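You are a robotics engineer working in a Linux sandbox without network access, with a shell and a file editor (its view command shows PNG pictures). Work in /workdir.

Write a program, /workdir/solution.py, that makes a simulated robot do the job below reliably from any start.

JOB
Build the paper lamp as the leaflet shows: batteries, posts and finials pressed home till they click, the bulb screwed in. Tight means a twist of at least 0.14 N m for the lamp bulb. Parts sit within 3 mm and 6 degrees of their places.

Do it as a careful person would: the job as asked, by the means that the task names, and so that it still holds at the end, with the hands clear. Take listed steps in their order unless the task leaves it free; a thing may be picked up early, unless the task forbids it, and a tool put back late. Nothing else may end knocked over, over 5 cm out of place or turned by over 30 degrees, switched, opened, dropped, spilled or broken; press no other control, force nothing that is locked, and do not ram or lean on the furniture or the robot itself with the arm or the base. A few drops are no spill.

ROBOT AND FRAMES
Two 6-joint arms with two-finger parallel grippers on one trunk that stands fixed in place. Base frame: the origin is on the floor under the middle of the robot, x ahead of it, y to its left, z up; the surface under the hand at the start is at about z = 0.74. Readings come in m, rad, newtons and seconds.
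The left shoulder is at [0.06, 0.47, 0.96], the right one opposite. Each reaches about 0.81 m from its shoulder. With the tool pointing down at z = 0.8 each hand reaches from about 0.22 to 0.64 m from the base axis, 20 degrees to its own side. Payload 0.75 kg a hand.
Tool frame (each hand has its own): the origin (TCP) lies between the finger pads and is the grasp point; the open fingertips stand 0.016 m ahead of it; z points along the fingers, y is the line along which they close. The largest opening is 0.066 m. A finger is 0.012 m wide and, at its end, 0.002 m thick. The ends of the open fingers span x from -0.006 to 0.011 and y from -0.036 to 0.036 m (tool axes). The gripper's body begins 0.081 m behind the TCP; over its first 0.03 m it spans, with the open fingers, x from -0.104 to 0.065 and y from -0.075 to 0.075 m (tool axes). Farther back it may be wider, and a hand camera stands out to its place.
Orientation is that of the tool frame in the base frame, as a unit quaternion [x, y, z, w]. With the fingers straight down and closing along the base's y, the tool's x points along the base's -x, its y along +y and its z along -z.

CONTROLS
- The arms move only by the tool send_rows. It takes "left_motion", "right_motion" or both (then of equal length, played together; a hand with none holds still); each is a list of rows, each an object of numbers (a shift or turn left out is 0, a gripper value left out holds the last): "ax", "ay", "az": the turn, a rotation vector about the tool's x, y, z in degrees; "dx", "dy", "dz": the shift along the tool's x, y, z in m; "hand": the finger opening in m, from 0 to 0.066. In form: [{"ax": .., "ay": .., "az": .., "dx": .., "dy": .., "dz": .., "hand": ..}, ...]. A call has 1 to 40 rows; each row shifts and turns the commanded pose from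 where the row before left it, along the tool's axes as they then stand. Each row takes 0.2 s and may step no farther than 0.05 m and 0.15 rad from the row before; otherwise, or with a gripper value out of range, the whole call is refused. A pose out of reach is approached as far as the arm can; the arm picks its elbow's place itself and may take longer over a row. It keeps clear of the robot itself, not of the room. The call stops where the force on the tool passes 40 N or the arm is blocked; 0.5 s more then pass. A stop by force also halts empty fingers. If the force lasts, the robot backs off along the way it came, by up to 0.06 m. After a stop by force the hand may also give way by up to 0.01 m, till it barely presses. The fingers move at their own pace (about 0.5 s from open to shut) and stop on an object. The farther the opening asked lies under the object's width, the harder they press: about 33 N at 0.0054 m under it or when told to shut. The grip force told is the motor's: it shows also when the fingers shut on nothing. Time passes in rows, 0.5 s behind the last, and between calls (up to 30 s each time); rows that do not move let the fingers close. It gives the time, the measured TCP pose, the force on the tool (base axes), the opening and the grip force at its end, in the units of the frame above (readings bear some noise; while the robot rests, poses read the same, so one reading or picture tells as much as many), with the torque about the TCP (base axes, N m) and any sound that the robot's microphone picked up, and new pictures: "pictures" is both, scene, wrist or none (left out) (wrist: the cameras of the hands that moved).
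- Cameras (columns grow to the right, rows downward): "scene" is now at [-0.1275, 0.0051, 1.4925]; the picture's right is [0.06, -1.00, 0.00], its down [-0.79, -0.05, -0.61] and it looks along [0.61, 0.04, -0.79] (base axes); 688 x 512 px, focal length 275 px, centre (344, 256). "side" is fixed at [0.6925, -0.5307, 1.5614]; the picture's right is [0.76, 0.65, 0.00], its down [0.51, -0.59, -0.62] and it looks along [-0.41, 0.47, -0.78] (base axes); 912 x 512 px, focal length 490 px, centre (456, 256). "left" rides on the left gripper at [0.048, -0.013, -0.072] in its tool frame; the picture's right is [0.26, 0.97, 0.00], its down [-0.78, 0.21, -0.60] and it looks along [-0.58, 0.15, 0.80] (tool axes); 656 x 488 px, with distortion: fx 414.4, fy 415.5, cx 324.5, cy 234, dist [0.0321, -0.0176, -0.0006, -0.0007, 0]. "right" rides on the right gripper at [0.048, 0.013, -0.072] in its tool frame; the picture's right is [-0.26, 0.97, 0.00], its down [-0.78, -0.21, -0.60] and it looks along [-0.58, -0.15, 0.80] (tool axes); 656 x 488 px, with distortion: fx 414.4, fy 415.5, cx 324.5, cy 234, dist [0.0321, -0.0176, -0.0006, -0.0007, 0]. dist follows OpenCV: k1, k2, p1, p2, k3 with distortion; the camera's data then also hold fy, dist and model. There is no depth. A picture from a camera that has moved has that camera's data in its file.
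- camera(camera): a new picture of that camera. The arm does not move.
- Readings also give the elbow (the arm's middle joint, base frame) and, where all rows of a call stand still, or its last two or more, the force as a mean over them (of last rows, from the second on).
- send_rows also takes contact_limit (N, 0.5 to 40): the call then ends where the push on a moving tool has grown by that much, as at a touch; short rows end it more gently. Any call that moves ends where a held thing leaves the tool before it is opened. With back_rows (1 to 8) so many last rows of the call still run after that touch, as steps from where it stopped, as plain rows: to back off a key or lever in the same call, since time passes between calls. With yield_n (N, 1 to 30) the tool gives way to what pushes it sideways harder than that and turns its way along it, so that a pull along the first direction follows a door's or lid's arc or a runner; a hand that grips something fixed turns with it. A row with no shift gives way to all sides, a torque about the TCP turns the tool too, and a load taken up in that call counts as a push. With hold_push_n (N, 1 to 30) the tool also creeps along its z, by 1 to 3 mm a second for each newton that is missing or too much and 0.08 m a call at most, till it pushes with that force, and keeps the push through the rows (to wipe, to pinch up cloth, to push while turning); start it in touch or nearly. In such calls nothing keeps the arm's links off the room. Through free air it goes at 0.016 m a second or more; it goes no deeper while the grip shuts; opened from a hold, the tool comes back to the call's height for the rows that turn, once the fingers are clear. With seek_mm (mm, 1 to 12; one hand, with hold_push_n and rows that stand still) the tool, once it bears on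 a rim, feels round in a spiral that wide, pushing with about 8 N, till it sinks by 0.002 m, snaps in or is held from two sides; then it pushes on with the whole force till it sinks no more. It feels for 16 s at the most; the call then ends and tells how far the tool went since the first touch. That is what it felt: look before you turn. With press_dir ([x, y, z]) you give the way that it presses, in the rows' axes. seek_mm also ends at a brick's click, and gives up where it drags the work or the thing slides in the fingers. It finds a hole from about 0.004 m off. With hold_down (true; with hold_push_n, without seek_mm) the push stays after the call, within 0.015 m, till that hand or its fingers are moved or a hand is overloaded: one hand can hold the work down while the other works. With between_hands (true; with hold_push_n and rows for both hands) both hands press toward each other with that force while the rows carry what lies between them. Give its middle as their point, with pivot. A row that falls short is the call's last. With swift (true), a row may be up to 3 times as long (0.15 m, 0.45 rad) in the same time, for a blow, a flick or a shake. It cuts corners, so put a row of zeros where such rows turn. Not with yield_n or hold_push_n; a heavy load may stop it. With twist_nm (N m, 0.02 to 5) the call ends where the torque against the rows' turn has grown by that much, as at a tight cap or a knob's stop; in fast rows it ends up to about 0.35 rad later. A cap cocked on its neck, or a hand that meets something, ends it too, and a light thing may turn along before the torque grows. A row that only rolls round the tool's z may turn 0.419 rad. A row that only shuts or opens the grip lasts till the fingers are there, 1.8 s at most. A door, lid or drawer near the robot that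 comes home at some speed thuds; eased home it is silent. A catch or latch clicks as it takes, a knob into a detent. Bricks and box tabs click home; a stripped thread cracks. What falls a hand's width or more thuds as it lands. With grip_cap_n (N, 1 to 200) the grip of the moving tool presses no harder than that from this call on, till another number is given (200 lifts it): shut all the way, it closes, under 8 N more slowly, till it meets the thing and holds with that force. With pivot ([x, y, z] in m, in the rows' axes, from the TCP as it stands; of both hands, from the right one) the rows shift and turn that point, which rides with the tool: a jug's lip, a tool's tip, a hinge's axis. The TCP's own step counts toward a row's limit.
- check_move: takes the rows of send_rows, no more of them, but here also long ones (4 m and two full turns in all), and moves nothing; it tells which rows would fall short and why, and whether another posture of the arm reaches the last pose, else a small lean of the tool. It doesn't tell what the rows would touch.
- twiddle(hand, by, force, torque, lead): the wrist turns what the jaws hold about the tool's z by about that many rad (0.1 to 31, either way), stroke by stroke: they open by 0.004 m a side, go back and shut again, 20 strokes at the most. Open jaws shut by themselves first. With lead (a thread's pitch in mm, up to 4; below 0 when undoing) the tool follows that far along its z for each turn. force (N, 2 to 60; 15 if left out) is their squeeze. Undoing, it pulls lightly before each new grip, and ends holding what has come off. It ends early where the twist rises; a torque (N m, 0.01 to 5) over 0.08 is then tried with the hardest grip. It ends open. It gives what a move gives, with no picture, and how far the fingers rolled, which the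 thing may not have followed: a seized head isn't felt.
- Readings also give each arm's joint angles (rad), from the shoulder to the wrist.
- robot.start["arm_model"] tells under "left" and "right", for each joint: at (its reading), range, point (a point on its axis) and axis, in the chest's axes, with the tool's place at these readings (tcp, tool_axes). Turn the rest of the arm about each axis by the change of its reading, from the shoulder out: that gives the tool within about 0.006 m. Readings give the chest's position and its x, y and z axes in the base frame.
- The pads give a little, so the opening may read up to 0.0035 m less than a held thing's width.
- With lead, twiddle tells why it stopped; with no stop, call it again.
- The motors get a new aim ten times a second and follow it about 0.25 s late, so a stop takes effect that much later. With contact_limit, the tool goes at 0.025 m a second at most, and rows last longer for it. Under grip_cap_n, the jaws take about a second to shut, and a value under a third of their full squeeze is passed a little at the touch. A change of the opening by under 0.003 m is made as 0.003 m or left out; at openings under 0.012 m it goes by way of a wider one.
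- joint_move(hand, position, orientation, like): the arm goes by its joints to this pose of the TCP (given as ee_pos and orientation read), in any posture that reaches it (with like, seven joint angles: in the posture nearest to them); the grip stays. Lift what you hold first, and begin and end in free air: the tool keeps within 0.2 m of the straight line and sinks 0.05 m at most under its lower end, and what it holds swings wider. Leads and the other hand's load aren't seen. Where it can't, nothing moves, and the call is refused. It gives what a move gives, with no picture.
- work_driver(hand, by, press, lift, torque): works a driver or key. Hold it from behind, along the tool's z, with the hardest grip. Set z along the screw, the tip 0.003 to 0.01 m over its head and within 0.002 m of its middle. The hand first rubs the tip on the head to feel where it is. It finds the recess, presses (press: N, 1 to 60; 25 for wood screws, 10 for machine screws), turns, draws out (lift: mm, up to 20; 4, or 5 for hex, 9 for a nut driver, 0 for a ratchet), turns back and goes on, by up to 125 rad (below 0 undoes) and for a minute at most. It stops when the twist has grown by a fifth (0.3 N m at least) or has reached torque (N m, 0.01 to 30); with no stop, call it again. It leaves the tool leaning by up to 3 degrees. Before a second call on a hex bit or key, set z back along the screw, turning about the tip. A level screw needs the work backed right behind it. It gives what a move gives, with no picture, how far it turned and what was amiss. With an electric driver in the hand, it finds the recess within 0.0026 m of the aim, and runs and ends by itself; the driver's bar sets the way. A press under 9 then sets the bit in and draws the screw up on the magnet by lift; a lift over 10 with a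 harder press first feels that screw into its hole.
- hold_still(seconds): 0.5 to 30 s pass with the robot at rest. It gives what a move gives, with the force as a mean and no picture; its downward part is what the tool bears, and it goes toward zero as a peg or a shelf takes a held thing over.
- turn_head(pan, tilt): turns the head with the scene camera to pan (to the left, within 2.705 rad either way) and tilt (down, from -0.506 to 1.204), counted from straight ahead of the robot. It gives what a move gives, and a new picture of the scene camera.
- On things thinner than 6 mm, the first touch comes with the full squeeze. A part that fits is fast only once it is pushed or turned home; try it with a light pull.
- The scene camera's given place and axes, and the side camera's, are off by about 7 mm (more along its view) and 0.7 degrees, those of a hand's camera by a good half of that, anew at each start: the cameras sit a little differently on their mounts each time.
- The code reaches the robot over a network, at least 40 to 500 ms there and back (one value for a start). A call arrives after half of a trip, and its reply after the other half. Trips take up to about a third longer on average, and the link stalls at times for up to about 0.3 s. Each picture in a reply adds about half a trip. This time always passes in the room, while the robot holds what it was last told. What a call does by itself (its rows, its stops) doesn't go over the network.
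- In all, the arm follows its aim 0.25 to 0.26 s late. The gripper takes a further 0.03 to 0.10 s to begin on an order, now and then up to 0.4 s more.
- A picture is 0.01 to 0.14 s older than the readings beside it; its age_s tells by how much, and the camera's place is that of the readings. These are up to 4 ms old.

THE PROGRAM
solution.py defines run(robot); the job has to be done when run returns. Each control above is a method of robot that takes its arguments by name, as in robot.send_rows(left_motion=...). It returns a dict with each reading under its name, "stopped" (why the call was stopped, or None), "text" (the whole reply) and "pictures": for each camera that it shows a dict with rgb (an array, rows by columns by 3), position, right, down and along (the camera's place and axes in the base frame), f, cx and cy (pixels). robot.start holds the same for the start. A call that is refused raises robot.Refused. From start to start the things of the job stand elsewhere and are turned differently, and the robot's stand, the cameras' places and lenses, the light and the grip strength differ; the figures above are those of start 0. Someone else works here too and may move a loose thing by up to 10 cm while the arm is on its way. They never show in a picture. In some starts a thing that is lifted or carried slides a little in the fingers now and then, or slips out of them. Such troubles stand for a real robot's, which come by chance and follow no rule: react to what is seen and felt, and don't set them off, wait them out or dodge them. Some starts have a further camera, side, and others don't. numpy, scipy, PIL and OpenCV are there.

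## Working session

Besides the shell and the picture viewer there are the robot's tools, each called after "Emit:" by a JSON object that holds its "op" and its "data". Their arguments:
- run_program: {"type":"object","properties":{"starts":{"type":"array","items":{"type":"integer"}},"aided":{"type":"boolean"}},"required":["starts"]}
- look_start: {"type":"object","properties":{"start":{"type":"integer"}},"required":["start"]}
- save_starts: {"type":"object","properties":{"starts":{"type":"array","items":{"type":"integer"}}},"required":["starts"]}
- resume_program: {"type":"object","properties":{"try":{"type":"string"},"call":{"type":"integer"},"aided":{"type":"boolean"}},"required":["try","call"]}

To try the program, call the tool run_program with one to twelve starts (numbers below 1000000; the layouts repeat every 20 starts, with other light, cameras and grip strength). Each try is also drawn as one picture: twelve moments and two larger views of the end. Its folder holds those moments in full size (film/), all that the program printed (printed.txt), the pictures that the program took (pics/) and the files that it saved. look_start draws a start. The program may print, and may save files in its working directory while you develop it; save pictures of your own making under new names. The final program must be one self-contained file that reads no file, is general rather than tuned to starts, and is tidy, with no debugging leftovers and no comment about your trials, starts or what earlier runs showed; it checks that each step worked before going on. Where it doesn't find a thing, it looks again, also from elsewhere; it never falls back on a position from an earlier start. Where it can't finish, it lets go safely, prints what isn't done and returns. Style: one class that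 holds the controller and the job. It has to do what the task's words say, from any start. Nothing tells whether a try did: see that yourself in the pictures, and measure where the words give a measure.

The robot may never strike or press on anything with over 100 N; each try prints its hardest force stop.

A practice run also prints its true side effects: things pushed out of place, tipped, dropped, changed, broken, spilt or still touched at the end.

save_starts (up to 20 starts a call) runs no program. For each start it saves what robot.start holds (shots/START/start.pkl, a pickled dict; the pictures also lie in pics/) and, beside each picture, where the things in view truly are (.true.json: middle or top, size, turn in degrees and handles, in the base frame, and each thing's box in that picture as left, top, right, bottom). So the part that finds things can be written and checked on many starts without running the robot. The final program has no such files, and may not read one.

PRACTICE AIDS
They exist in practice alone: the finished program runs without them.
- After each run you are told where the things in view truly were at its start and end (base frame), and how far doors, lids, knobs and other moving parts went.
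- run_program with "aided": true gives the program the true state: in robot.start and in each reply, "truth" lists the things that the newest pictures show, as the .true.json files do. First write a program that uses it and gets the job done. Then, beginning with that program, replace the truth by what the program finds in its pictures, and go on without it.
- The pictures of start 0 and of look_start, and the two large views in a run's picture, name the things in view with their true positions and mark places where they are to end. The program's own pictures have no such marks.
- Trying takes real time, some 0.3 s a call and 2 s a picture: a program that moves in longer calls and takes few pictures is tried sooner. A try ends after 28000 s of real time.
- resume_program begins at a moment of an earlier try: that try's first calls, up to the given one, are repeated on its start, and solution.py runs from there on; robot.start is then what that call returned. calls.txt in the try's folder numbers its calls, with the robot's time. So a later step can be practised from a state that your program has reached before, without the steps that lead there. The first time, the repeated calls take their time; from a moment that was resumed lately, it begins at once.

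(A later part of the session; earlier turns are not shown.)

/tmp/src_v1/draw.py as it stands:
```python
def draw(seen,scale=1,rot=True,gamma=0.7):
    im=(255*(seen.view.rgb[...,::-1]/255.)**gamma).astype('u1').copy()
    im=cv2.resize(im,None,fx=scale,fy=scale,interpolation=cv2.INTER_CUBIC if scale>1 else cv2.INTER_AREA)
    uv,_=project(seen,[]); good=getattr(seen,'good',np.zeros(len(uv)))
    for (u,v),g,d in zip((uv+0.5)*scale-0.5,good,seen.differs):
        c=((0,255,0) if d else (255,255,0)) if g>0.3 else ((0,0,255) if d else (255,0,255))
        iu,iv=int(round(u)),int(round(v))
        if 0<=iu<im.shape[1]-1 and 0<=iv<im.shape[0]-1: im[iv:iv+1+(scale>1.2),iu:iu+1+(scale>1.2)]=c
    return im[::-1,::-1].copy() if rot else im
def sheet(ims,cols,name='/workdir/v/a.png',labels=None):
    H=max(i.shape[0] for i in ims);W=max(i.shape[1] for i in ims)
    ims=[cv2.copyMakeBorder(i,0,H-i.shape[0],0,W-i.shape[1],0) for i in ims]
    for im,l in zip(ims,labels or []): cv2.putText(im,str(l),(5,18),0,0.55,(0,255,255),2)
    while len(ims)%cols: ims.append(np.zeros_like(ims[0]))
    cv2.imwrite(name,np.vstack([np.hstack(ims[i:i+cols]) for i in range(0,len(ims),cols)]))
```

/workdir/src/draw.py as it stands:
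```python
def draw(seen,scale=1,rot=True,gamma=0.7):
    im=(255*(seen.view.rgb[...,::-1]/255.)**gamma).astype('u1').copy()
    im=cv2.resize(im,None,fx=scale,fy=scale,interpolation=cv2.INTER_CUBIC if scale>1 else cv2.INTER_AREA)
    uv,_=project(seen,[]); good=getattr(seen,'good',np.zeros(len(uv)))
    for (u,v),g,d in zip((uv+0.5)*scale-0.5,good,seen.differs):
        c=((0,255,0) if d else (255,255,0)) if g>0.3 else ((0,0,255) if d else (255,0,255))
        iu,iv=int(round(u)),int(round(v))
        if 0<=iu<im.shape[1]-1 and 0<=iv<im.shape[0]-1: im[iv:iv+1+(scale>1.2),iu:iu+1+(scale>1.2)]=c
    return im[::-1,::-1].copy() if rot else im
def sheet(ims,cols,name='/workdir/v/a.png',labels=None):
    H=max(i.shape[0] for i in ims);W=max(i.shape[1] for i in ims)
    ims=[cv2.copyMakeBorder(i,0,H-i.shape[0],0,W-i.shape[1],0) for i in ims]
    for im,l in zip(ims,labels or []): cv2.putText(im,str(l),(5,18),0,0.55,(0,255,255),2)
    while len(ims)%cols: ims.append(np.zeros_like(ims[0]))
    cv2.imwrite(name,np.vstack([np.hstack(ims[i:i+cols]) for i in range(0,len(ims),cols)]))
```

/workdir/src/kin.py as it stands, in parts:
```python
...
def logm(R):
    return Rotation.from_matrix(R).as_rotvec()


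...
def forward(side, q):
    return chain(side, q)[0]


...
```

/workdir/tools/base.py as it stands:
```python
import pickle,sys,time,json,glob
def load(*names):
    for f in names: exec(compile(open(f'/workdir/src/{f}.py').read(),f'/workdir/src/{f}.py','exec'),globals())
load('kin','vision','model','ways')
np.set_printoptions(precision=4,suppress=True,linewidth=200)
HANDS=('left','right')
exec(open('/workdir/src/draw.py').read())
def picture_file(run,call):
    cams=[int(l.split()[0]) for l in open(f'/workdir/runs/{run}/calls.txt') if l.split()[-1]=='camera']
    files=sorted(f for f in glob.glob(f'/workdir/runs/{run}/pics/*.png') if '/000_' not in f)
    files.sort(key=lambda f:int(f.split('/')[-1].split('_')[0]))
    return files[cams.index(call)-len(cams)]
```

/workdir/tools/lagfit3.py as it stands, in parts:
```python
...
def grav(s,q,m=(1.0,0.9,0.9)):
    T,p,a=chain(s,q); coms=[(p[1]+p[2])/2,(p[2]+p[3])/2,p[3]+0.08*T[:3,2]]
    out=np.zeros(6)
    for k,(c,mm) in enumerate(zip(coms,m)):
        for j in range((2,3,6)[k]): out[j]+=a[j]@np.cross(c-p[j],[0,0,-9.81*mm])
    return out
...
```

Emit:
{"op": "run_program", "data": {"starts": [0,21,42]}}

```text
start 0: the program ran to its end; ended at 190 s after 133 calls; force stops 0; side effects: none; picture: runs/014_start0/film.png
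truly, at the start (base frame, m): paper panel middle [0.33, -0.148, 0.816], turned 0.0 degrees; paper panel middle [0.33, -0.208, 0.816], turned 0.0 degrees; paper panel middle [0.33, -0.268, 0.816], turned 0.0 degrees; paper panel middle [0.33, -0.328, 0.816], turned 0.0 degrees; top frame middle [0.49, 0.22, 0.767], turned -90.0 degrees; lamp roof middle [0.5, -0.19, 0.771], turned -90.0 degrees; lamp battery middle [0.3, 0.079, 0.756], turned -19.0 degrees; lamp battery middle [0.344, -0.008, 0.756], turned -82.0 degrees; lamp bulb middle [0.352, -0.09, 0.765], turned 142.0 degrees; corner post middle [0.335, 0.15, 0.837], turned -90.0 degrees; brass finial middle [0.443, -0.284, 0.759], turned 18.0 degrees; corner post middle [0.335, 0.215, 0.837], turned -90.0 degrees; brass finial middle [0.578, -0.193, 0.759], turned 75.0 degrees; corner post middle [0.335, 0.28, 0.837], turned -90.0 degrees; brass finial middle [0.411, -0.154, 0.759], turned -73.0 degrees; corner post middle [0.335, 0.345, 0.837], turned -90.0 degrees
truly, at the end (base frame, m): paper panel middle [0.33, -0.148, 0.816], turned 0.0 degrees; paper panel middle [0.33, -0.208, 0.816], turned 0.0 degrees; paper panel middle [0.33, -0.268, 0.816], turned 0.0 degrees; paper panel middle [0.33, -0.328, 0.816], turned 0.0 degrees; top frame middle [0.49, 0.22, 0.767], turned -90.0 degrees; lamp roof middle [0.5, -0.19, 0.771], turned -90.0 degrees; lamp battery middle [0.3, 0.079, 0.756], turned -19.0 degrees; lamp battery middle [0.344, -0.008, 0.756], turned -82.0 degrees; lamp bulb middle [0.352, -0.09, 0.765], turned 142.0 degrees; corner post middle [0.335, 0.15, 0.837], turned -90.0 degrees; brass finial middle [0.443, -0.284, 0.759], turned 18.0 degrees; corner post middle [0.335, 0.215,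 0.837], turned -90.0 degrees; brass finial middle [0.578, -0.193, 0.759], turned 75.0 degrees; corner post middle [0.335, 0.28, 0.837], turned -90.0 degrees; brass finial middle [0.411, -0.154, 0.759], turned -73.0 degrees; corner post middle [0.335, 0.345, 0.837], turned -90.0 degrees

start 21: the program ran to its end; ended at 152 s after 133 calls; force stops 0; side effects: none; picture: runs/014_start21/film.png
truly, at the start (base frame, m): paper panel middle [0.33, -0.198, 0.816], turned 0.0 degrees; paper panel middle [0.33, -0.258, 0.816], turned 0.0 degrees; paper panel middle [0.33, -0.318, 0.816], turned 0.0 degrees; paper panel middle [0.33, -0.378, 0.816], turned 0.0 degrees; top frame middle [0.49, 0.17, 0.767], turned -90.0 degrees; lamp roof middle [0.532, -0.268, 0.771], turned -17.0 degrees; lamp battery middle [0.282, -0.141, 0.756], turned -83.0 degrees; lamp battery middle [0.364, -0.152, 0.756], turned -24.0 degrees; lamp bulb middle [0.371, -0.039, 0.765], turned 29.0 degrees; corner post middle [0.335, 0.1, 0.837], turned -90.0 degrees; brass finial middle [0.321, -0.161, 0.759], turned 41.0 degrees; corner post middle [0.335, 0.165, 0.837], turned -90.0 degrees; brass finial middle [0.341, -0.44, 0.759], turned -25.0 degrees; corner post middle [0.335, 0.23, 0.837], turned -90.0 degrees; brass finial middle [0.429, -0.328, 0.759], turned -16.0 degrees; corner post middle [0.335, 0.295, 0.837], turned -90.0 degrees
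truly, at the end (base frame, m): paper panel middle [0.33, -0.198, 0.816], turned 0.0 degrees; paper panel middle [0.33, -0.258, 0.816], turned 0.0 degrees; paper panel middle [0.33, -0.318, 0.816], turned 0.0 degrees; paper panel middle [0.33, -0.378, 0.816], turned 0.0 degrees; top frame middle [0.49, 0.17, 0.767], turned -90.0 degrees; lamp roof middle [0.532, -0.268, 0.771], turned -17.0 degrees; lamp battery middle [0.282, -0.141, 0.756], turned -83.0 degrees; lamp battery middle [0.364, -0.152, 0.756], turned -24.0 degrees; lamp bulb middle [0.371, -0.039, 0.765], turned 29.0 degrees; corner post middle [0.335, 0.1, 0.837], turned -90.0 degrees; brass finial middle [0.321, -0.161, 0.759], turned 41.0 degrees; corner post middle [0.335, 0.165, 0.837], turned -90.0 degrees; brass finial middle [0.341, -0.44, 0.759], turned -25.0 degrees; corner post middle [0.335, 0.23, 0.837], turned -90.0 degrees; brass finial middle [0.429, -0.328, 0.759], turned -16.0 degrees; corner post middle [0.335, 0.295, 0.837], turned -90.0 degrees

start 42: the program ran to its end; ended at 150 s after 133 calls; force stops 0; side effects: none; picture: runs/014_start42/film.png
truly, at the start (base frame, m): paper panel middle [0.33, -0.148, 0.816], turned 0.0 degrees; paper panel middle [0.33, -0.208, 0.816], turned 0.0 degrees; paper panel middle [0.33, -0.268, 0.816], turned 0.0 degrees; paper panel middle [0.33, -0.328, 0.816], turned 0.0 degrees; top frame middle [0.49, 0.22, 0.767], turned -90.0 degrees; lamp roof middle [0.455, -0.208, 0.771], turned -89.0 degrees; lamp battery middle [0.362, 0.112, 0.756], turned 50.0 degrees; lamp battery middle [0.291, 0.038, 0.756], turned -90.0 degrees; lamp bulb middle [0.367, -0.064, 0.765], turned 96.0 degrees; corner post middle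 [0.335, 0.15, 0.837], turned -90.0 degrees; brass finial middle [0.423, -0.335, 0.759], turned -94.0 degrees; corner post middle [0.335, 0.215, 0.837], turned -90.0 degrees; brass finial middle [0.541, -0.151, 0.759], turned 51.0 degrees; corner post middle [0.335, 0.28, 0.837], turned -90.0 degrees; brass finial middle [0.531, -0.275, 0.759], turned -89.0 degrees; corner post middle [0.335, 0.345, 0.837], turned -90.0 degrees
truly, at the end (base frame, m): paper panel middle [0.33, -0.148, 0.816], turned 0.0 degrees; paper panel middle [0.33, -0.208, 0.816], turned 0.0 degrees; paper panel middle [0.33, -0.268, 0.816], turned 0.0 degrees; paper panel middle [0.33, -0.328, 0.816], turned 0.0 degrees; top frame middle [0.49, 0.22, 0.767], turned -90.0 degrees; lamp roof middle [0.455, -0.208, 0.771], turned -89.0 degrees; lamp battery middle [0.362, 0.112, 0.756], turned 50.0 degrees; lamp battery middle [0.291, 0.038, 0.756], turned -90.0 degrees; lamp bulb middle [0.367, -0.064, 0.765], turned 96.0 degrees; corner post middle [0.335, 0.15, 0.837], turned -90.0 degrees; brass finial middle [0.423, -0.335, 0.759], turned -94.0 degrees; corner post middle [0.335, 0.215, 0.837], turned -90.0 degrees; brass finial middle [0.541, -0.151, 0.759], turned 51.0 degrees; corner post middle [0.335, 0.28, 0.837], turned -90.0 degrees; brass finial middle [0.531, -0.275, 0.759], turned -89.0 degrees; corner post middle [0.335, 0.345, 0.837], turned -90.0 degrees
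```

```bash
cd /workdir; cat > tools/hyst.py <<'EOF'
import pickle,sys,numpy as np
np.set_printoptions(precision=1,suppress=True,linewidth=220,formatter={'float':lambda x:f'{x:6.1f}'})
L=pickle.load(open(f'/workdir/runs/{sys.argv[1]}/log.pkl','rb'))
prev=L[0]
for e in L[:int(sys.argv[2])]:
    print(f"{e['tag']:7}{e['t']:6.1f}",'L lag',(e['aim']-e['q'][0])*1e3,' R lag',(e['aim']-e['q'][1])*1e3,'R dq',(e['q'][1]-prev['q'][1])*1e3,e['text'][:30]); prev=e
EOF
python3 tools/hyst.py 014_start42 66
```

```text
go        1.6 L lag [   4.9  -22.5   12.0   -9.5  -10.8    3.0]  R lag [   3.1  -18.4    4.5  -10.4   -8.7    3.0] R dq [   0.0    0.0    0.0    0.0    0.0    0.0] 
go        5.8 L lag [  -3.6   -3.3  -15.4  -16.2  -13.9   10.0]  R lag [  -0.9   -0.4  -22.2  -15.0   -4.9   10.0] R dq [-196.0  532.0 -373.3 -795.5 -703.8  793.0] 
hold      7.3 L lag [  -3.0   -7.3  -11.0  -12.8  -10.8    8.0]  R lag [  -0.4   -2.4  -19.5   -9.1    0.5    5.0] R dq [  -0.5    2.0   -2.8   -5.8   -5.4    5.0] 
hyst      8.1 L lag [  -0.4   -5.4   -5.9   -4.9   -4.2    3.0]  R lag [   1.8   -0.8  -15.2   -3.0    6.4    1.0] R dq [  -0.2    6.4   -0.3   -3.1   -3.0    7.0] 
hyst      8.9 L lag [   1.3   -4.6   -3.6   -1.9   -1.2    2.0]  R lag [   2.3   -4.9  -10.6   -0.0   -1.0   -1.0] R dq [   1.5   12.1   -0.6    0.0   10.4    5.0] 
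hyst      9.7 L lag [   2.4   -5.5   -0.5    3.0   -2.1   -2.0]  R lag [   3.9   -5.1   -5.7   -7.0   -0.7    2.0] R dq [   0.3    8.2   -0.9    9.9    2.8    0.0] 
hyst     10.4 L lag [   2.3   -6.2   -1.8    3.0   -3.4    1.0]  R lag [   3.6   -7.4   -1.8   -6.0   -3.0    6.0] R dq [   2.3   10.3    0.0    2.0    5.2   -1.0] 
hyst     11.2 L lag [   3.9   -6.9    1.7    0.1   -1.2   -1.0]  R lag [   2.1   -5.4    1.8   -3.1   -4.6    4.0] R dq [   3.5    6.0    0.4    0.1    4.7    5.0] 
hyst     12.0 L lag [   4.2   -2.9   -7.1   -2.0    1.5   -1.0]  R lag [   2.1   -4.4   -2.4    2.8   -1.8   -3.0] R dq [   2.0    7.0    8.2   -3.0    0.1   10.0] 
hyst     12.8 L lag [   3.3   -4.3   -3.0   -1.1   -2.1   -0.0]  R lag [   2.0   -7.9    1.9    1.0   -5.2   -0.0] R dq [   2.0   11.5   -0.2    4.8    6.4    0.0] 
hyst     13.7 L lag [   3.2   -6.1   -2.1    0.7    0.9   -4.0]  R lag [   1.7   -5.1   -2.1    1.8   -1.2   -2.0] R dq [   2.3    5.2    7.9    2.2   -1.0    5.0] 
hyst     14.4 L lag [   4.2   -2.0   -5.2   -0.2    3.6   -3.0]  R lag [   2.7   -6.7   -1.5   -2.0   -1.1   -1.0] R dq [   1.1    9.6    3.5    6.7    2.9    2.0] 
hyst     15.2 L lag [   4.0   -4.9   -1.5   -2.2   -1.0   -0.0]  R lag [   2.4   -4.6   -3.1    0.9    1.9   -5.0] R dq [   2.2    5.9    5.5    0.2    0.0    7.0] 
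hyst     16.0 L lag [   2.9   -6.5    1.0   -4.2   -6.4    1.0]  R lag [   3.6   -7.0    1.5   -8.0   -3.9    1.0] R dq [   0.9   10.4   -0.5   11.9    8.8   -3.0] 
hyst     16.8 L lag [   1.6   -4.5    0.3    0.0   -3.7   -4.0]  R lag [   4.0   -1.3   -4.2   -5.2    2.7    1.0] R dq [   1.6    2.4    9.7    0.2   -3.6    3.0] 
hold     19.3 L lag [   1.0   -6.9   -1.4   -0.0   -2.7   -4.0]  R lag [   3.1   -2.4   -8.4   -5.1    4.4   -1.0] R dq [   0.9    1.1    4.2   -0.1   -1.7    2.0] 
hyst     20.1 L lag [  -1.1  -15.1   -5.7   -8.1   -5.8    3.0]  R lag [   1.1  -11.0  -11.8   -7.9   -3.7   -2.0] R dq [  -0.0    0.6   -0.6   -0.2    5.1   -2.0] 
hyst     21.0 L lag [  -3.0  -23.0   -9.1   -7.4  -10.1    4.0]  R lag [  -1.1  -19.9  -11.3   -6.0   -3.7    4.0] R dq [   0.2    0.9   -4.5   -4.8   -3.0   -9.0] 
hyst     21.8 L lag [  -2.6  -30.5   -8.7  -10.0  -10.2    2.0]  R lag [  -2.9  -28.6   -6.5   -7.1   -7.6    2.0] R dq [  -0.2    0.7   -8.9   -2.0    0.9   -1.0] 
hyst     22.5 L lag [  -2.9  -40.0  -10.4   -3.1   -0.4    1.0]  R lag [  -3.5  -35.7   -9.8   -5.0   -9.3    1.0] R dq [  -1.4   -0.9   -0.7   -5.1   -1.3   -2.0] 
hyst     23.3 L lag [  -2.0  -46.6  -15.2   -6.2   -2.5    2.0]  R lag [  -2.6  -43.5  -14.1   -6.1   -1.6   -2.0] R dq [  -2.9   -0.2    0.4   -1.9  -10.7    0.0] 
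hyst     24.3 L lag [  -3.2  -53.9   -8.4   -7.1   -7.7    4.0]  R lag [  -3.4  -51.4  -15.7   -4.8   -4.4   -3.0] R dq [  -1.1   -0.0   -2.5   -4.3   -0.2   -2.0] 
hyst     25.1 L lag [  -4.8  -50.8  -11.9    3.7   -6.0   -6.0]  R lag [  -3.3  -53.0  -12.0   -3.1   -8.3   -3.0] R dq [  -2.1   -6.4   -7.7   -4.7    0.9   -3.0] 
hyst     26.1 L lag [  -2.5  -53.9  -12.0   -7.9   -8.5   -2.0]  R lag [  -2.9  -48.7  -15.2   -3.2   -2.5    1.0] R dq [  -2.4  -12.3   -0.8   -2.9   -8.8   -7.0] 
hyst     27.0 L lag [  -2.8  -52.4  -13.9   -7.1   -7.3    5.0]  R lag [  -1.1  -49.4  -14.5  -11.1   -5.0    5.0] R dq [  -3.8   -7.3   -4.7    4.9   -0.5   -7.0] 
hyst     27.8 L lag [  -3.8  -55.2   -8.9   -5.2   -8.3    4.0]  R lag [  -1.3  -50.9  -14.1   -5.2   -7.3   -1.0] R dq [  -1.8   -6.5   -4.4   -8.8   -0.7    3.0] 
hyst     28.6 L lag [  -3.6  -55.3   -9.8   -5.0   -9.0    1.0]  R lag [  -1.3  -50.3  -14.2   -7.9   -2.6    1.0] R dq [  -1.9   -8.6   -3.9   -0.3   -7.7   -5.0] 
hyst     29.3 L lag [  -4.5  -55.5  -11.6   -4.0  -10.7   -2.0]  R lag [  -1.7  -48.5  -14.6   -4.0   -3.7    0.0] R dq [  -1.7   -9.7   -3.7   -6.9   -1.9   -2.0] 
hold     31.9 L lag [  -4.3  -53.3   -6.4   -4.3  -11.4    1.0]  R lag [  -1.6  -45.9  -14.2   -4.0   -3.7    0.0] R dq [  -0.0   -2.7   -0.3   -0.1   -0.0    0.0] 
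hyst     32.8 L lag [  -2.0  -45.1   -1.3   -6.0   -7.6    4.0]  R lag [   0.6  -37.7   -9.1   -5.1   -1.4    3.0] R dq [  -0.2   -0.1   -1.2    4.1    0.7    0.0] 
hyst     33.6 L lag [  -0.1  -36.9    0.3   -2.1   -3.0    2.0]  R lag [   2.6  -29.3   -6.2   -1.9    2.1   -0.0] R dq [  -0.0   -0.5    1.1   -0.2   -0.5    6.0] 
hyst     34.3 L lag [   2.5  -28.7    2.2   -4.0   -0.2    5.0]  R lag [   3.8  -21.0   -2.6   -4.1    1.8    2.0] R dq [   0.7   -0.3    0.4    5.2    3.3    1.0] 
hyst     35.1 L lag [   3.8  -20.4   -5.8   -3.2    2.7   -2.0]  R lag [   4.2  -13.4    1.1   -6.1    0.6    1.0] R dq [   1.7    0.4    0.3    5.0    4.1    4.0] 
hyst     35.9 L lag [   2.1  -12.1   -3.5    0.1   -3.3   -3.0]  R lag [   2.6   -6.4    2.0   -5.0   -1.0    3.0] R dq [   3.6    1.0    3.1    1.9    4.6    1.0] 
hyst     36.8 L lag [   2.7   -5.1   -2.2   -2.1   -1.5   -3.0]  R lag [   3.4   -7.9    5.5   -7.0   -2.9    4.0] R dq [   1.2    9.6    0.5    5.0    4.9    2.0] 
hyst     37.5 L lag [   3.9   -5.2    1.4   -3.9   -0.3   -0.0]  R lag [   3.3   -7.3    6.5   -8.0   -3.7    7.0] R dq [   2.1    7.3    3.0    4.0    3.8    0.0] 
hyst     38.3 L lag [   3.1   -6.0    0.3   -3.4   -3.7   -2.0]  R lag [   2.6   -3.8   -5.6    0.7   -0.3   -4.0] R dq [   2.7    4.5   16.1   -5.7   -0.3   14.0] 
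hyst     39.1 L lag [   4.8   -2.8   -6.1   -2.8    3.9    1.0]  R lag [   2.5  -10.7   -1.1   -6.9   -6.7    2.0] R dq [   2.1   14.9   -0.5   10.6    9.3   -3.0] 
hyst     39.9 L lag [   3.3   -5.2   -4.6   -4.2   -2.1   -0.0]  R lag [   2.3   -6.6    0.9   -2.2   -4.1   -0.0] R dq [   2.3    3.9    2.0   -1.7    0.4    5.0] 
hyst     40.6 L lag [   2.0   -4.5   -1.1    2.7   -2.3   -6.0]  R lag [   2.3   -5.1   -1.3   -4.1    1.5   -0.0] R dq [   1.9    6.5    6.2    5.0   -2.6    3.0] 
hyst     41.4 L lag [   4.0   -3.2   -1.3   -2.8    0.9    3.0]  R lag [   2.9   -6.0   -1.2   -8.0   -0.5    3.0] R dq [   1.4    8.9    3.9    6.9    5.0    0.0] 
hold     44.0 L lag [   2.6   -5.0   -3.7   -3.1    0.7    1.0]  R lag [   2.4   -6.8   -1.6   -8.2   -2.9    3.0] R dq [   0.5    0.8    0.4    0.2    2.4    0.0] 
speed1   45.1 L lag [  -3.2  -56.2   -2.4   -9.9  -12.8   -0.0]  R lag [  -3.6  -48.4  -16.7   -5.0   -6.3   -5.0] R dq [ -13.9  -38.4  -25.0  -33.2  -26.6  -22.0] 
hold     46.1 L lag [  -3.2  -54.9    2.5  -10.1  -14.2    2.0]  R lag [  -3.5  -47.6  -15.4   -5.1   -6.4   -5.0] R dq [  -0.2   -0.9   -1.3    0.1    0.1    0.0] 
hold     47.7 L lag [  -3.1  -54.3    4.1  -10.0  -13.2    2.0]  R lag [  -3.4  -47.1  -12.9   -5.0   -6.2   -5.0] R dq [  -0.0   -0.5   -2.5   -0.1   -0.2    0.0] 
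speed1   48.7 L lag [   3.9   -4.0    2.3   -5.0    1.9    6.0]  R lag [  -0.4   -6.9    5.5    0.0   -6.0    3.0] R dq [  17.0   39.8   21.6   25.0   29.7   22.0] 
hold     49.8 L lag [   2.4  -10.8    2.3   -8.2   -4.9    6.0]  R lag [  -0.9   -9.1    4.5    0.2   -7.0    1.0] R dq [   0.4    2.2    0.9   -0.1    1.0    2.0] 
hold     51.4 L lag [   2.0  -11.2    2.4   -7.9   -5.0    6.0]  R lag [  -1.1   -9.4    2.6   -0.1   -7.5    1.0] R dq [   0.2    0.2    1.9    0.2    0.6    0.0] 
speed2   52.3 L lag [  -1.7  -50.4  -18.5  -10.2   -2.9   -0.0]  R lag [  -3.9  -47.1  -21.7   -3.1   -3.9   -5.0] R dq [ -17.2  -42.2  -15.7  -27.0  -33.6  -24.0] 
hold     53.4 L lag [  -1.1  -49.4  -12.1   -9.2   -3.1    2.0]  R lag [  -3.5  -46.1  -19.8   -3.0   -2.1   -3.0] R dq [  -0.4   -1.0   -1.8   -0.0   -1.8   -2.0] 
hold     55.0 L lag [  -1.0  -48.0  -10.9   -9.1   -3.5    2.0]  R lag [  -2.3  -45.4  -16.4   -3.0   -2.0   -1.0] R dq [  -1.1   -0.8   -3.4    0.0   -0.2   -2.0] 
speed2   56.0 L lag [   2.2   -5.2    7.5   -5.2   -5.0    8.0]  R lag [   2.5   -5.1    0.5    1.9    0.9   -1.0] R dq [  15.2   39.7   23.1   25.1   27.1   30.0] 
hold     57.0 L lag [   2.1   -6.7    5.7   -4.8   -4.9    8.0]  R lag [   2.3   -5.5   -1.9    1.8    0.8   -1.0] R dq [   0.2    0.4    2.4    0.1    0.1    0.0] 
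hold     58.6 L lag [   1.8   -7.6    4.2   -4.8   -4.1    8.0]  R lag [   2.1   -6.3   -3.0    1.9    1.8   -3.0] R dq [   0.2    0.8    1.1   -0.1   -1.1    2.0] 
speed4   60.0 L lag [  -3.5  -56.9   -6.4   -9.1  -12.1    2.0]  R lag [  -3.6  -54.4  -10.4   -7.1   -9.5   -3.0] R dq [ -14.3  -31.9  -32.6  -21.0  -18.7  -30.0] 
hold     61.0 L lag [  -3.5  -56.0   -4.5   -9.3  -12.5    4.0]  R lag [  -3.3  -54.4   -6.5   -7.1   -9.6   -1.0] R dq [  -0.2   -0.0   -3.9   -0.0    0.1   -2.0] 
hold     62.6 L lag [  -2.8  -55.2   -2.6   -8.8  -11.5    4.0]  R lag [  -3.2  -52.9   -5.9   -7.0   -9.3   -1.0] R dq [  -0.2   -1.5   -0.5   -0.1   -0.2    0.0] 
speed4   64.0 L lag [   2.7   -3.6   -1.9   -3.2   -1.2    1.0]  R lag [   1.6   -6.5    3.3    0.0    0.8   -1.0] R dq [  15.2   33.6   30.7   23.0   19.9   30.0] 
hold     65.1 L lag [   2.4   -6.0   -1.7   -5.2   -2.9    4.0]  R lag [   1.1   -7.5    2.6   -3.2    0.7   -1.0] R dq [   0.5    1.0    0.7    3.3    0.1    0.0] 
hold     66.7 L lag [   1.9   -6.9   -1.1   -4.8   -4.6    4.0]  R lag [   1.3   -8.2    1.9   -3.1    0.4   -1.0] R dq [  -0.2    0.8    0.7   -0.1    0.3    0.0] 
speed8   68.9 L lag [  -2.2  -55.0  -11.4   -6.9   -7.2    2.0]  R lag [  -0.8  -51.0  -13.5  -10.2   -2.6    4.0] R dq [ -18.0  -37.3  -24.7  -22.9  -27.0  -35.0] 
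hold     70.0 L lag [  -1.7  -54.1  -10.7   -7.2   -6.9    2.0]  R lag [  -0.3  -49.6  -10.7   -9.2   -2.7    4.0] R dq [  -0.4   -1.4   -2.7   -1.0    0.1    0.0] 
hold     71.6 L lag [  -1.5  -53.3   -8.6   -7.1   -7.1    2.0]  R lag [  -0.5  -48.5  -10.1   -9.1   -2.6    4.0] R dq [   0.1   -1.1   -0.6   -0.1   -0.1    0.0] 
speed8   73.7 L lag [   3.4   -5.2   -0.7   -1.2   -2.1    1.0]  R lag [   2.4   -7.6    2.4   -0.2    2.5    1.0] R dq [  17.1   39.1   27.5   21.1   24.9   33.0] 
hold     74.8 L lag [   3.5   -5.9   -3.4    0.0    1.2   -3.0]  R lag [   2.0   -7.7    0.6   -0.2    2.7    1.0] R dq [   0.4    0.1    1.9    0.0   -0.2    0.0] 
hold     76.4 L lag [   2.8   -5.5   -5.6   -0.3    0.2   -3.0]  R lag [   1.5   -7.9   -1.5   -0.0    2.5    1.0] R dq [   0.6    0.2    2.1   -0.2    0.2    0.0] 
```

```bash
cd /workdir; cat > tools/hyst2.py <<'EOF'
exec(open('/workdir/tools/base.py').read())
np.set_printoptions(precision=1,suppress=True,linewidth=220,formatter={'float':lambda x:f'{x:6.1f}'})
L=pickle.load(open(f'/workdir/runs/{sys.argv[1]}/log.pkl','rb'))
for e in L[int(sys.argv[2]):int(sys.argv[3])]:
    out=[]
    for k,s in enumerate((-1,1)):
        A=forward(s,e['aim']); B=forward(s,e['q'][k])
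        out+=[(B-A)[:3,3]*1e3,logm(B[:3,:3]@A[:3,:3].T)*1e3]
    print(f"{e['tag']:7}{e['t']:6.1f}",*out,(e['raw'][1]-e['q'][1])*1e3)
EOF
python3 tools/hyst2.py 014_start42 2 44; python3 tools/hyst2.py 014_start0 67 106
```

```text
hold      7.3 [  -1.9   -1.7  -11.9] [   1.9   30.8    0.6] [  -1.7    0.8  -11.0] [  -1.8   24.7    3.3] [  -0.4    0.6   -0.5   -0.1   -0.5    0.0]
hyst      8.1 [  -0.6   -0.2   -7.0] [   2.0   15.9    1.1] [  -0.6   -0.4   -6.9] [  -1.3   12.2    3.3] [  -0.2    1.2   -0.2   -0.0   -0.6    0.0]
hyst      8.9 [   0.1    0.8   -4.8] [   2.5    9.7    1.1] [  -0.4   -1.8   -7.9] [  -4.0   15.2   -3.4] [   0.3    1.1   -0.6   -0.0   -1.0    0.0]
hyst      9.7 [   0.6    2.0   -3.7] [   3.5    5.7    4.9] [  -0.0   -2.0   -6.6] [   1.6   13.5   -3.5] [  -0.1   -0.1    0.3    0.0    0.3    0.0]
hyst     10.4 [   0.3    2.1   -4.8] [   6.8    9.2    4.0] [   0.3   -2.0   -6.5] [  -2.5   14.3   -2.7] [  -0.4    0.6    0.2   -0.0    0.0    0.0]
hyst     11.2 [   1.1    2.5   -3.9] [   1.2    5.4    5.3] [   0.3   -1.5   -3.5] [  -2.4    8.6   -3.3] [  -0.9    1.6   -0.2   -0.1   -0.6    0.0]
hyst     12.0 [  -0.1    2.5   -5.1] [   0.0    8.9    3.8] [   0.2   -1.8   -3.8] [  -2.9    5.9   -4.8] [  -0.9    1.6   -0.4   -0.2   -0.8    0.0]
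hyst     12.8 [  -0.0    2.3   -4.4] [   1.7    8.7    4.9] [   0.5   -1.8   -4.7] [  -4.1    8.9   -5.6] [   0.0    0.1   -0.1   -0.0   -0.2    0.0]
hyst     13.7 [   0.6    1.9   -4.7] [  -0.1    5.8    4.8] [   0.2   -1.4   -4.1] [  -2.7    6.5   -3.6] [  -0.3    0.9   -1.1   -0.2   -1.2    0.0]
hyst     14.4 [   0.3    2.4   -3.3] [  -1.2    3.7    3.5] [   0.3   -1.6   -5.3] [  -0.2    8.8   -4.2] [   0.7    1.3   -0.5    0.0   -1.1    0.0]
hyst     15.2 [   0.3    2.5   -4.1] [   0.2    7.4    4.9] [   0.3   -1.5   -4.0] [   1.1    4.3   -4.0] [   0.4    0.4   -1.1   -0.1   -1.1    0.0]
hyst     16.0 [  -0.2    2.2   -4.7] [   0.5   11.0    7.1] [   0.1   -1.9   -5.0] [   3.9   10.6   -6.5] [   0.6    1.0   -0.5    0.0   -0.9    0.0]
hyst     16.8 [  -0.0    1.5   -3.0] [  -0.4    5.2    6.6] [  -0.1   -1.9   -2.9] [   3.2    5.4   -2.1] [  -1.0    0.7   -0.2   -0.2   -0.3    0.0]
hold     19.3 [  -0.2    1.0   -5.2] [   0.5    8.4    5.3] [  -0.6   -1.3   -5.2] [   3.4    8.7   -1.3] [   0.1    0.6   -0.4   -0.1   -0.6    0.0]
hyst     20.1 [  -1.4   -0.6  -13.4] [   3.0   27.0    2.1] [  -2.0   -0.9  -13.1] [   0.5   26.0   -5.8] [   0.1    2.0    0.2    0.1   -0.7    0.0]
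hyst     21.0 [  -2.1   -1.1  -20.2] [   9.2   40.6    2.4] [  -1.6    0.5  -18.5] [  -8.2   35.2    0.3] [  -0.1    1.1   -0.3   -0.0   -0.7    0.0]
hyst     21.8 [  -1.6   -1.4  -25.3] [   7.3   47.7    4.2] [  -0.9    1.7  -22.6] [  -8.1   41.0   -1.9] [   0.1    0.4   -0.5   -0.1   -0.6    0.0]
hyst     22.5 [   0.3   -2.4  -30.7] [  13.7   49.4   -2.9] [  -1.0    1.7  -28.5] [ -12.9   51.1   -2.9] [  -0.5    1.3    0.2    0.0   -0.3    0.0]
hyst     23.3 [  -0.1   -1.8  -37.6] [  15.5   63.0   -0.8] [  -0.0    2.3  -35.0] [ -11.1   57.1   -0.3] [  -0.6    1.5   -0.1   -0.1   -0.6    0.0]
hyst     24.3 [   0.9   -2.5  -40.0] [  17.6   67.6    0.4] [   0.2    2.5  -41.0] [ -15.1   67.4   -1.8] [   0.6    1.6    0.3    0.2   -0.4    0.0]
hyst     25.1 [   1.2   -2.6  -38.3] [  19.8   60.7    2.6] [   0.9    2.0  -40.7] [ -16.9   67.4   -4.4] [   0.7    1.0   -1.0   -0.1   -1.3    0.0]
hyst     26.1 [   1.2   -2.1  -41.8] [  13.2   70.2    5.1] [   1.4    2.5  -38.8] [ -17.8   63.8    1.5] [   0.1    1.3   -1.2   -0.2   -1.5    0.0]
hyst     27.0 [   1.5   -2.4  -41.5] [  19.1   71.6   -0.0] [   1.5    1.9  -40.0] [ -13.9   69.0   -0.2] [  -0.1    1.6   -0.5   -0.1   -1.0    0.0]
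hyst     27.8 [   2.7   -3.1  -41.1] [  19.5   69.4    0.2] [   2.1    1.3  -40.4] [ -15.4   68.1   -4.6] [  -0.3    1.1   -1.1   -0.2   -1.3    0.0]
hyst     28.6 [   3.0   -3.0  -41.7] [  17.5   70.0    2.5] [   2.9    2.4  -40.0] [ -13.0   65.9   -0.2] [   0.7    0.7   -0.2    0.1   -0.6    0.0]
hyst     29.3 [   3.1   -3.4  -42.6] [  16.8   71.8    4.2] [   3.2    2.2  -38.7] [ -15.6   63.9   -1.0] [   0.3    0.5   -0.6   -0.0   -0.7    0.0]
hold     31.9 [   3.4   -3.3  -39.0] [  16.9   66.2    3.4] [   3.0    2.1  -36.8] [ -14.8   61.0   -1.0] [   0.4    1.1   -0.2    0.0   -0.7    0.0]
hyst     32.8 [   3.4   -2.3  -31.3] [  13.0   52.3    1.4] [   2.8    0.9  -29.2] [ -11.8   48.0   -0.1] [   0.6    1.3   -1.1   -0.1   -1.4    0.0]
hyst     33.6 [   3.4   -1.0  -24.4] [  11.2   38.2    1.0] [   2.8   -0.5  -21.7] [  -8.3   33.0   -1.1] [   0.6    1.7   -0.2    0.1   -0.9    0.0]
hyst     34.3 [   3.1    0.3  -18.2] [   8.1   28.1    0.1] [   2.2   -1.3  -15.0] [  -4.3   23.0   -1.6] [  -0.2    2.0   -0.6   -0.1   -1.2    0.0]
hyst     35.1 [   1.8    1.4  -15.9] [   2.7   23.6    3.0] [   1.7   -1.6   -8.8] [   1.5   13.4   -3.4] [   0.2    1.6   -0.9   -0.1   -1.4    0.0]
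hyst     35.9 [   0.5    1.7   -9.7] [   3.3   16.2    6.1] [   0.8   -1.1   -3.9] [   0.8    7.2   -1.8] [  -0.4    2.6    0.0    0.0   -1.0    0.0]
hyst     36.8 [   0.2    1.7   -4.7] [  -1.7    7.8    5.5] [   1.1   -1.5   -3.8] [   2.1    7.5   -3.6] [   0.4    1.1   -0.5    0.0   -0.9    0.0]
hyst     37.5 [   0.8    2.0   -3.2] [  -2.5    5.0    4.4] [   1.0   -1.4   -3.1] [   1.0    7.6   -2.5] [   0.3    0.7   -0.5   -0.0   -0.7    0.0]
hyst     38.3 [   0.2    2.0   -4.4] [  -2.0    8.3    7.1] [  -0.2   -2.0   -4.8] [  -0.6    7.8   -5.1] [  -1.4    0.2   -0.6   -0.3   -0.3    0.0]
hyst     39.1 [   0.2    2.5   -4.4] [  -0.3    7.1    1.8] [  -0.3   -1.7   -8.7] [  -0.6   18.4   -6.6] [   0.5    1.3   -0.1    0.1   -0.7    0.0]
hyst     39.9 [  -0.5    2.2   -5.9] [  -0.2   12.0    5.2] [   0.1   -1.7   -4.4] [  -0.9    8.8   -5.3] [   0.3    0.4   -1.1   -0.2   -1.1    0.0]
hyst     40.6 [   0.1    1.9   -3.3] [   0.6    4.3    7.0] [   0.3   -0.9   -4.1] [   2.3    6.4   -1.8] [  -0.7    0.9   -0.3   -0.1   -0.5    0.0]
hyst     41.4 [   0.3    2.2   -2.8] [   0.7    5.5    1.8] [  -0.1   -1.2   -5.2] [   2.9   10.6   -2.5] [  -0.1    1.0   -0.2   -0.0   -0.5    0.0]
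hold     44.0 [  -0.2    1.4   -5.0] [   0.3    9.1    1.9] [  -0.5   -1.2   -6.1] [   1.9   13.4   -3.6] [  -0.6    1.2   -0.6   -0.2   -0.9    0.0]
speed1   45.1 [   3.0   -2.8  -39.8] [  11.2   67.4    6.2] [   1.5    2.8  -39.8] [ -12.3   66.3   -3.7] [  -0.6    1.6    0.3    0.0   -0.3    0.0]
hold     46.1 [   3.3   -2.8  -37.0] [  11.1   63.0    6.1] [   1.6    2.7  -38.7] [ -11.6   64.4   -3.9] [  -0.5    0.4   -0.4   -0.1   -0.4    0.0]
hold    101.7 [   2.9    0.3  -17.1] [  13.7   29.5    1.6] [   2.4    0.3  -17.7] [ -17.1   36.9   -0.6] [   0.5    2.1   -1.2    0.3   -1.8    0.0]
hyst    102.8 [   2.6    0.8  -13.2] [  10.7   22.8    3.4] [   2.0   -0.7  -15.1] [ -14.8   29.6   -0.9] [   0.7    0.1   -1.3    0.5   -0.9    0.0]
hyst    104.0 [   2.6    2.2   -9.5] [  11.2   15.4    3.8] [   1.4   -1.5  -12.0] [ -12.7   21.9    0.1] [   0.1    0.9   -1.0    0.2   -1.2    0.0]
hyst    105.1 [   1.4    2.0   -6.5] [  11.4    9.5    1.8] [   1.6   -1.4   -7.4] [ -12.1   12.3   -0.2] [   0.0    0.8   -0.8    0.1   -0.9    0.0]
hyst    106.2 [   1.7    1.7   -2.3] [   7.2   -0.2    0.2] [   1.5   -1.1   -4.3] [  -8.5    3.0    0.8] [  -0.5    0.5   -1.0   -0.0   -1.0    0.0]
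hyst    107.3 [   1.1    1.2   -2.2] [   8.2    3.3    2.6] [   2.1   -1.4   -0.5] [  -2.4   -5.6    0.1] [  -0.0    1.3   -1.4    0.2   -1.6    0.0]
hyst    108.4 [   1.1    1.5   -1.1] [   3.9   -0.2    4.0] [   1.9   -0.8    0.2] [  -4.8   -4.0   -3.1] [   0.5    0.7   -0.8    0.3   -0.9    0.0]
hyst    109.4 [   2.1    2.3   -2.8] [   7.8    1.0    3.3] [   1.5   -1.3   -1.2] [  -2.3   -1.7   -4.6] [   0.7    0.5   -1.0    0.5   -0.9    0.0]
hyst    110.5 [   1.7    1.9   -1.9] [   4.7   -2.2    3.9] [   0.3   -2.2   -1.8] [  -6.2    4.8    1.6] [  -0.6    2.0   -1.0   -0.1   -1.7    0.0]
hyst    111.8 [   0.8    0.8   -1.6] [   5.2   -0.9    1.6] [   1.4   -2.0   -1.1] [  -3.2    0.0    1.9] [   0.4    1.1    0.8   -0.0    0.0    0.0]
hyst    112.9 [   1.3    1.0   -0.9] [   7.1   -1.9   -0.3] [   1.7   -1.8   -0.3] [  -7.0   -3.9   -0.6] [   0.0   -0.0   -1.2    0.2   -0.8    0.0]
hyst    114.0 [   1.4    1.1   -1.8] [   8.3   -1.2   -1.7] [   1.8   -1.8   -1.3] [  -2.1   -1.4   -2.7] [   0.3    1.2   -0.3    0.1   -0.8    0.0]
hyst    115.0 [   1.9    1.0   -1.1] [   2.3   -3.0    0.6] [   2.4   -1.7   -2.1] [  -5.4   -0.5   -3.2] [   0.2    1.9   -1.6    0.3   -2.0    0.0]
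hold    117.9 [   0.6    0.8   -2.8] [   2.2    3.2    0.7] [   1.9   -1.4   -2.7] [  -5.6    1.9   -2.4] [  -0.5    0.9   -0.3   -0.2   -0.7    0.0]
hyst    119.0 [  -1.9    0.1   -7.4] [   4.9   20.7    0.4] [  -0.5   -0.7   -7.3] [  -7.8   19.4   -2.7] [  -0.4    2.5   -0.5   -0.2   -1.6    0.0]
hyst    120.1 [  -3.5    0.3  -12.2] [  12.0   33.6   -0.1] [  -2.4    0.2  -11.6] [  -8.6   31.1    5.8] [  -0.3    2.5   -0.1   -0.2   -1.2    0.0]
hyst    121.2 [  -4.5    0.4  -16.1] [  13.1   46.1    0.3] [  -3.2    0.0  -15.6] [ -11.5   43.4    5.5] [  -0.1    0.3   -0.9    0.1   -0.8    0.0]
hyst    122.3 [  -3.9    0.1  -18.6] [  15.6   50.3   -1.7] [  -3.5   -0.3  -19.2] [ -18.0   52.1    5.5] [  -0.1    0.9   -1.1    0.1   -1.2    0.0]
hyst    123.3 [  -4.0    0.4  -22.3] [  24.0   58.9   -3.6] [  -3.6   -0.4  -22.7] [ -19.0   60.8    4.0] [   0.8    1.7   -0.6    0.4   -1.2    0.0]
hyst    124.5 [  -2.9    0.1  -20.9] [  20.0   52.5   -4.6] [  -2.6   -0.6  -22.5] [ -17.6   60.6    3.5] [   0.4    1.4   -1.0    0.3   -1.4    0.0]
hyst    125.6 [  -3.5    0.5  -22.8] [  19.3   59.8   -5.0] [  -2.9   -0.3  -23.5] [ -20.1   61.6    3.6] [   0.5    0.0   -1.7    0.5   -1.2    0.0]
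hyst    126.7 [  -3.5    0.4  -21.6] [  15.8   56.7   -4.6] [  -3.2   -0.0  -23.0] [ -16.6   60.2    4.4] [   0.0    2.1   -0.9    0.1   -1.6    0.0]
hyst    127.9 [  -3.2    0.4  -21.9] [  20.9   54.8   -5.0] [  -1.3    0.4  -21.6] [ -21.6   52.2    5.8] [  -0.5    1.5   -0.5   -0.2   -1.1    0.0]
hyst    128.9 [  -3.1    0.3  -22.2] [  19.9   56.7   -5.6] [  -1.7    0.2  -22.7] [ -19.5   55.1    5.1] [  -1.2    0.8   -0.7   -0.4   -1.0    0.0]
hyst    130.0 [  -2.0   -0.3  -21.1] [  16.1   49.0   -6.7] [  -2.1    1.4  -23.8] [ -16.1   59.4    5.1] [  -0.3   -0.3   -1.1    0.1   -0.7    0.0]
hyst    131.1 [  -2.5    0.1  -22.3] [  20.3   53.5   -6.3] [  -1.8    0.4  -22.4] [ -20.8   54.8    6.1] [   0.5    0.5   -1.2    0.4   -1.0    0.0]
hold    134.0 [  -1.9   -0.0  -20.6] [  19.3   49.4   -6.5] [  -1.5    0.2  -21.0] [ -20.1   51.9    5.9] [   1.1    1.6   -1.5    0.7   -1.8    0.0]
hyst    135.2 [   0.4    0.6  -15.5] [  15.1   32.3   -0.3] [   0.7    0.3  -15.6] [ -14.0   33.3    4.6] [   0.7    1.5   -0.4    0.3   -0.9    0.0]
hyst    136.3 [   1.1    0.7  -10.7] [   9.7   20.6   -0.8] [   2.2   -0.7  -11.1] [ -12.9   18.7    3.3] [   0.5    1.4   -0.9    0.3   -1.2    0.0]
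hyst    137.3 [   1.0    1.6   -7.2] [   8.8   12.5   -0.9] [   1.8   -1.7   -8.7] [ -12.4    9.8    4.0] [  -0.3    1.8    0.0   -0.2   -0.8    0.0]
hyst    138.4 [   2.0    1.8   -2.7] [   6.0    0.1   -1.1] [   1.4   -2.0   -4.2] [  -9.2    3.8    4.8] [  -0.3    2.2   -1.1    0.0   -1.8    0.0]
hyst    139.5 [   1.2    1.6   -2.7] [   4.6    3.7    0.3] [   0.9   -1.8   -1.7] [  -3.9   -1.3    3.6] [   0.2    1.1   -0.6    0.2   -0.9    0.0]
hyst    140.6 [   1.3    1.5   -0.5] [   5.6   -3.0    0.4] [   1.1   -1.1   -1.7] [  -6.5   -2.2    3.2] [   0.5    0.1   -1.7    0.5   -1.3    0.0]
hyst    141.7 [   1.4    1.5   -0.9] [   7.6   -4.7    0.5] [   1.3   -1.3   -0.9] [  -3.9   -4.2    4.0] [   0.0    0.6   -1.6    0.3   -1.4    0.0]
hyst    142.8 [   0.8    0.7   -1.6] [   4.9   -2.4    1.2] [   2.0   -1.5   -1.5] [  -5.1   -1.8    2.5] [   0.7    2.0   -0.3    0.3   -1.2    0.0]
hyst    143.8 [   1.0    1.1   -1.7] [   7.6   -2.3    0.6] [   1.6   -1.1   -1.4] [  -7.6   -3.0    3.9] [   0.2    2.0   -1.4    0.3   -1.9    0.0]
hyst    144.9 [   1.2    1.9   -1.3] [  10.0   -3.7   -1.1] [   1.4   -1.2   -2.3] [  -6.5    1.5    1.5] [  -0.5   -0.2   -1.0   -0.0   -0.7    0.0]
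hyst    146.0 [   1.0    1.6   -1.4] [   4.5   -2.5    0.1] [   0.3   -1.8   -1.2] [  -2.7   -0.1    1.0] [   0.2    2.0   -2.0    0.4   -2.4    0.0]
hyst    147.1 [   1.7    2.1   -1.6] [   6.2   -4.1   -2.0] [   0.9   -1.7   -1.0] [  -6.5   -3.1   -1.1] [   0.3    1.3   -0.7    0.2   -1.1    0.0]
```

```bash
cd /workdir; cat > tools/hyst3.py <<'EOF'
exec(open('/workdir/tools/lagfit3.py').read().split("if __name__")[0])
for run in sys.argv[1:]:
  L=pickle.load(open(f'/workdir/runs/{run}/log.pkl','rb'))
  H=[i for i,e in enumerate(L) if e['tag']=='hyst']
  for p in range(2):
    I=H[36*p:36*p+36]
    for k,s in enumerate((-1,1)):
        lag=lambda idx:np.array([L[i]['aim']-L[i]['q'][k] for i in idx])*1e3
        up=lag(I[6:12]+I[32:]); dn=lag(I[19:24])
        sp=[i for i in range(I[-1],I[-1]+26) if i<len(L) and L[i]['tag'].startswith('speed')]
        print(run,p,k,'g',grav(s,L[I[18]]['aim'])[1:5],'mid',(up.mean(0)+dn.mean(0))/2,'half',(up.mean(0)-dn.mean(0))/2,'fast half',(lag(sp[1::2]).mean(0)-lag(sp[0::2]).mean(0))/2)
EOF
python3 tools/hyst3.py 014_start0 014_start21 014_start42
```

```text
014_start0 0 0 g [   9.3    4.4    0.4    0.3] mid [  -0.6  -29.7   -6.4   -2.5   -4.9   -0.6] half [   2.5   22.0    5.0    1.7    2.1    0.2] fast half [   2.9   24.7    2.1    3.7    6.6   -0.3]
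014_start0 0 1 g [   9.3    4.4    0.4    0.3] mid [  -0.4  -31.5   -2.2   -3.5   -6.1    1.3] half [   1.7   23.8    2.2    3.8    2.3   -2.9] fast half [   3.4   25.4    3.1    0.3    4.7    0.9]
014_start0 1 0 g [   6.6    4.0   -0.3    0.1] mid [  -0.2  -22.4   -4.8    4.3   -1.7    0.6] half [   1.7   18.8    6.4    2.4    4.1   -0.6] fast half [   2.4   19.6    6.0    3.2    5.4    3.0]
014_start0 1 1 g [   6.6    4.0   -0.3    0.1] mid [  -0.0  -25.0   -2.5    3.4   -3.1    0.4] half [   2.7   21.3    4.4    1.6    3.6    0.8] fast half [   2.9   21.0    4.1    1.1    5.8    2.0]
014_start21 0 0 g [   9.3    4.4    0.4    0.3] mid [  -0.9  -29.4   -5.4   -2.7   -4.7   -2.3] half [   3.4   22.3    3.0    1.6    2.8    1.7] fast half [   2.4   18.2   10.7    1.1    3.2    1.5]
014_start21 0 1 g [   9.3    4.4    0.4    0.3] mid [  -0.1  -28.6   -6.1   -4.2   -3.3   -1.0] half [   2.5   23.5    2.5    3.4    3.4   -0.8] fast half [   3.6   23.0    4.6    3.5    7.0    0.1]
014_start21 1 0 g [   6.6    4.0   -0.3    0.1] mid [  -0.7  -23.2   -1.6    4.7   -2.9   -0.3] half [   3.0   17.0    6.9    3.2    2.7    0.5] fast half [   3.7   18.2    6.7    1.6    6.0    6.0]
014_start21 1 1 g [   6.6    4.0   -0.3    0.1] mid [  -0.3  -23.9   -4.3    3.5   -1.7   -0.8] half [   3.1   20.3    4.4    1.5    3.9    1.6] fast half [   3.2   18.6    7.8    3.2    4.0    3.4]
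014_start42 0 0 g [   9.3    4.4    0.4    0.3] mid [  -0.1  -29.4   -6.8   -3.6   -4.8   -0.0] half [   3.4   25.0    4.4    2.2    4.0   -1.2] fast half [   2.9   25.1    5.7    2.7    3.6    1.5]
014_start42 0 1 g [   9.3    4.4    0.4    0.3] mid [   0.5  -27.8   -7.8   -4.8   -2.9    0.5] half [   2.2   21.7    6.7    1.5    1.3   -0.7] fast half [   2.2   21.9    9.2    3.4    2.6    1.4]
014_start42 1 0 g [   6.6    4.0   -0.3    0.1] mid [  -0.1  -23.9   -4.9    3.6   -1.4   -0.3] half [   2.0   21.3    6.7    1.9    4.6    1.1] fast half [   3.3   20.4    8.7    2.1    3.7    4.0]
014_start42 1 1 g [   6.6    4.0   -0.3    0.1] mid [  -0.6  -23.7   -3.5    3.9   -1.6    1.6] half [   2.9   19.3    6.3    2.4    2.3    2.2] fast half [   2.3   19.0    8.4    3.4    2.8    3.0]
```

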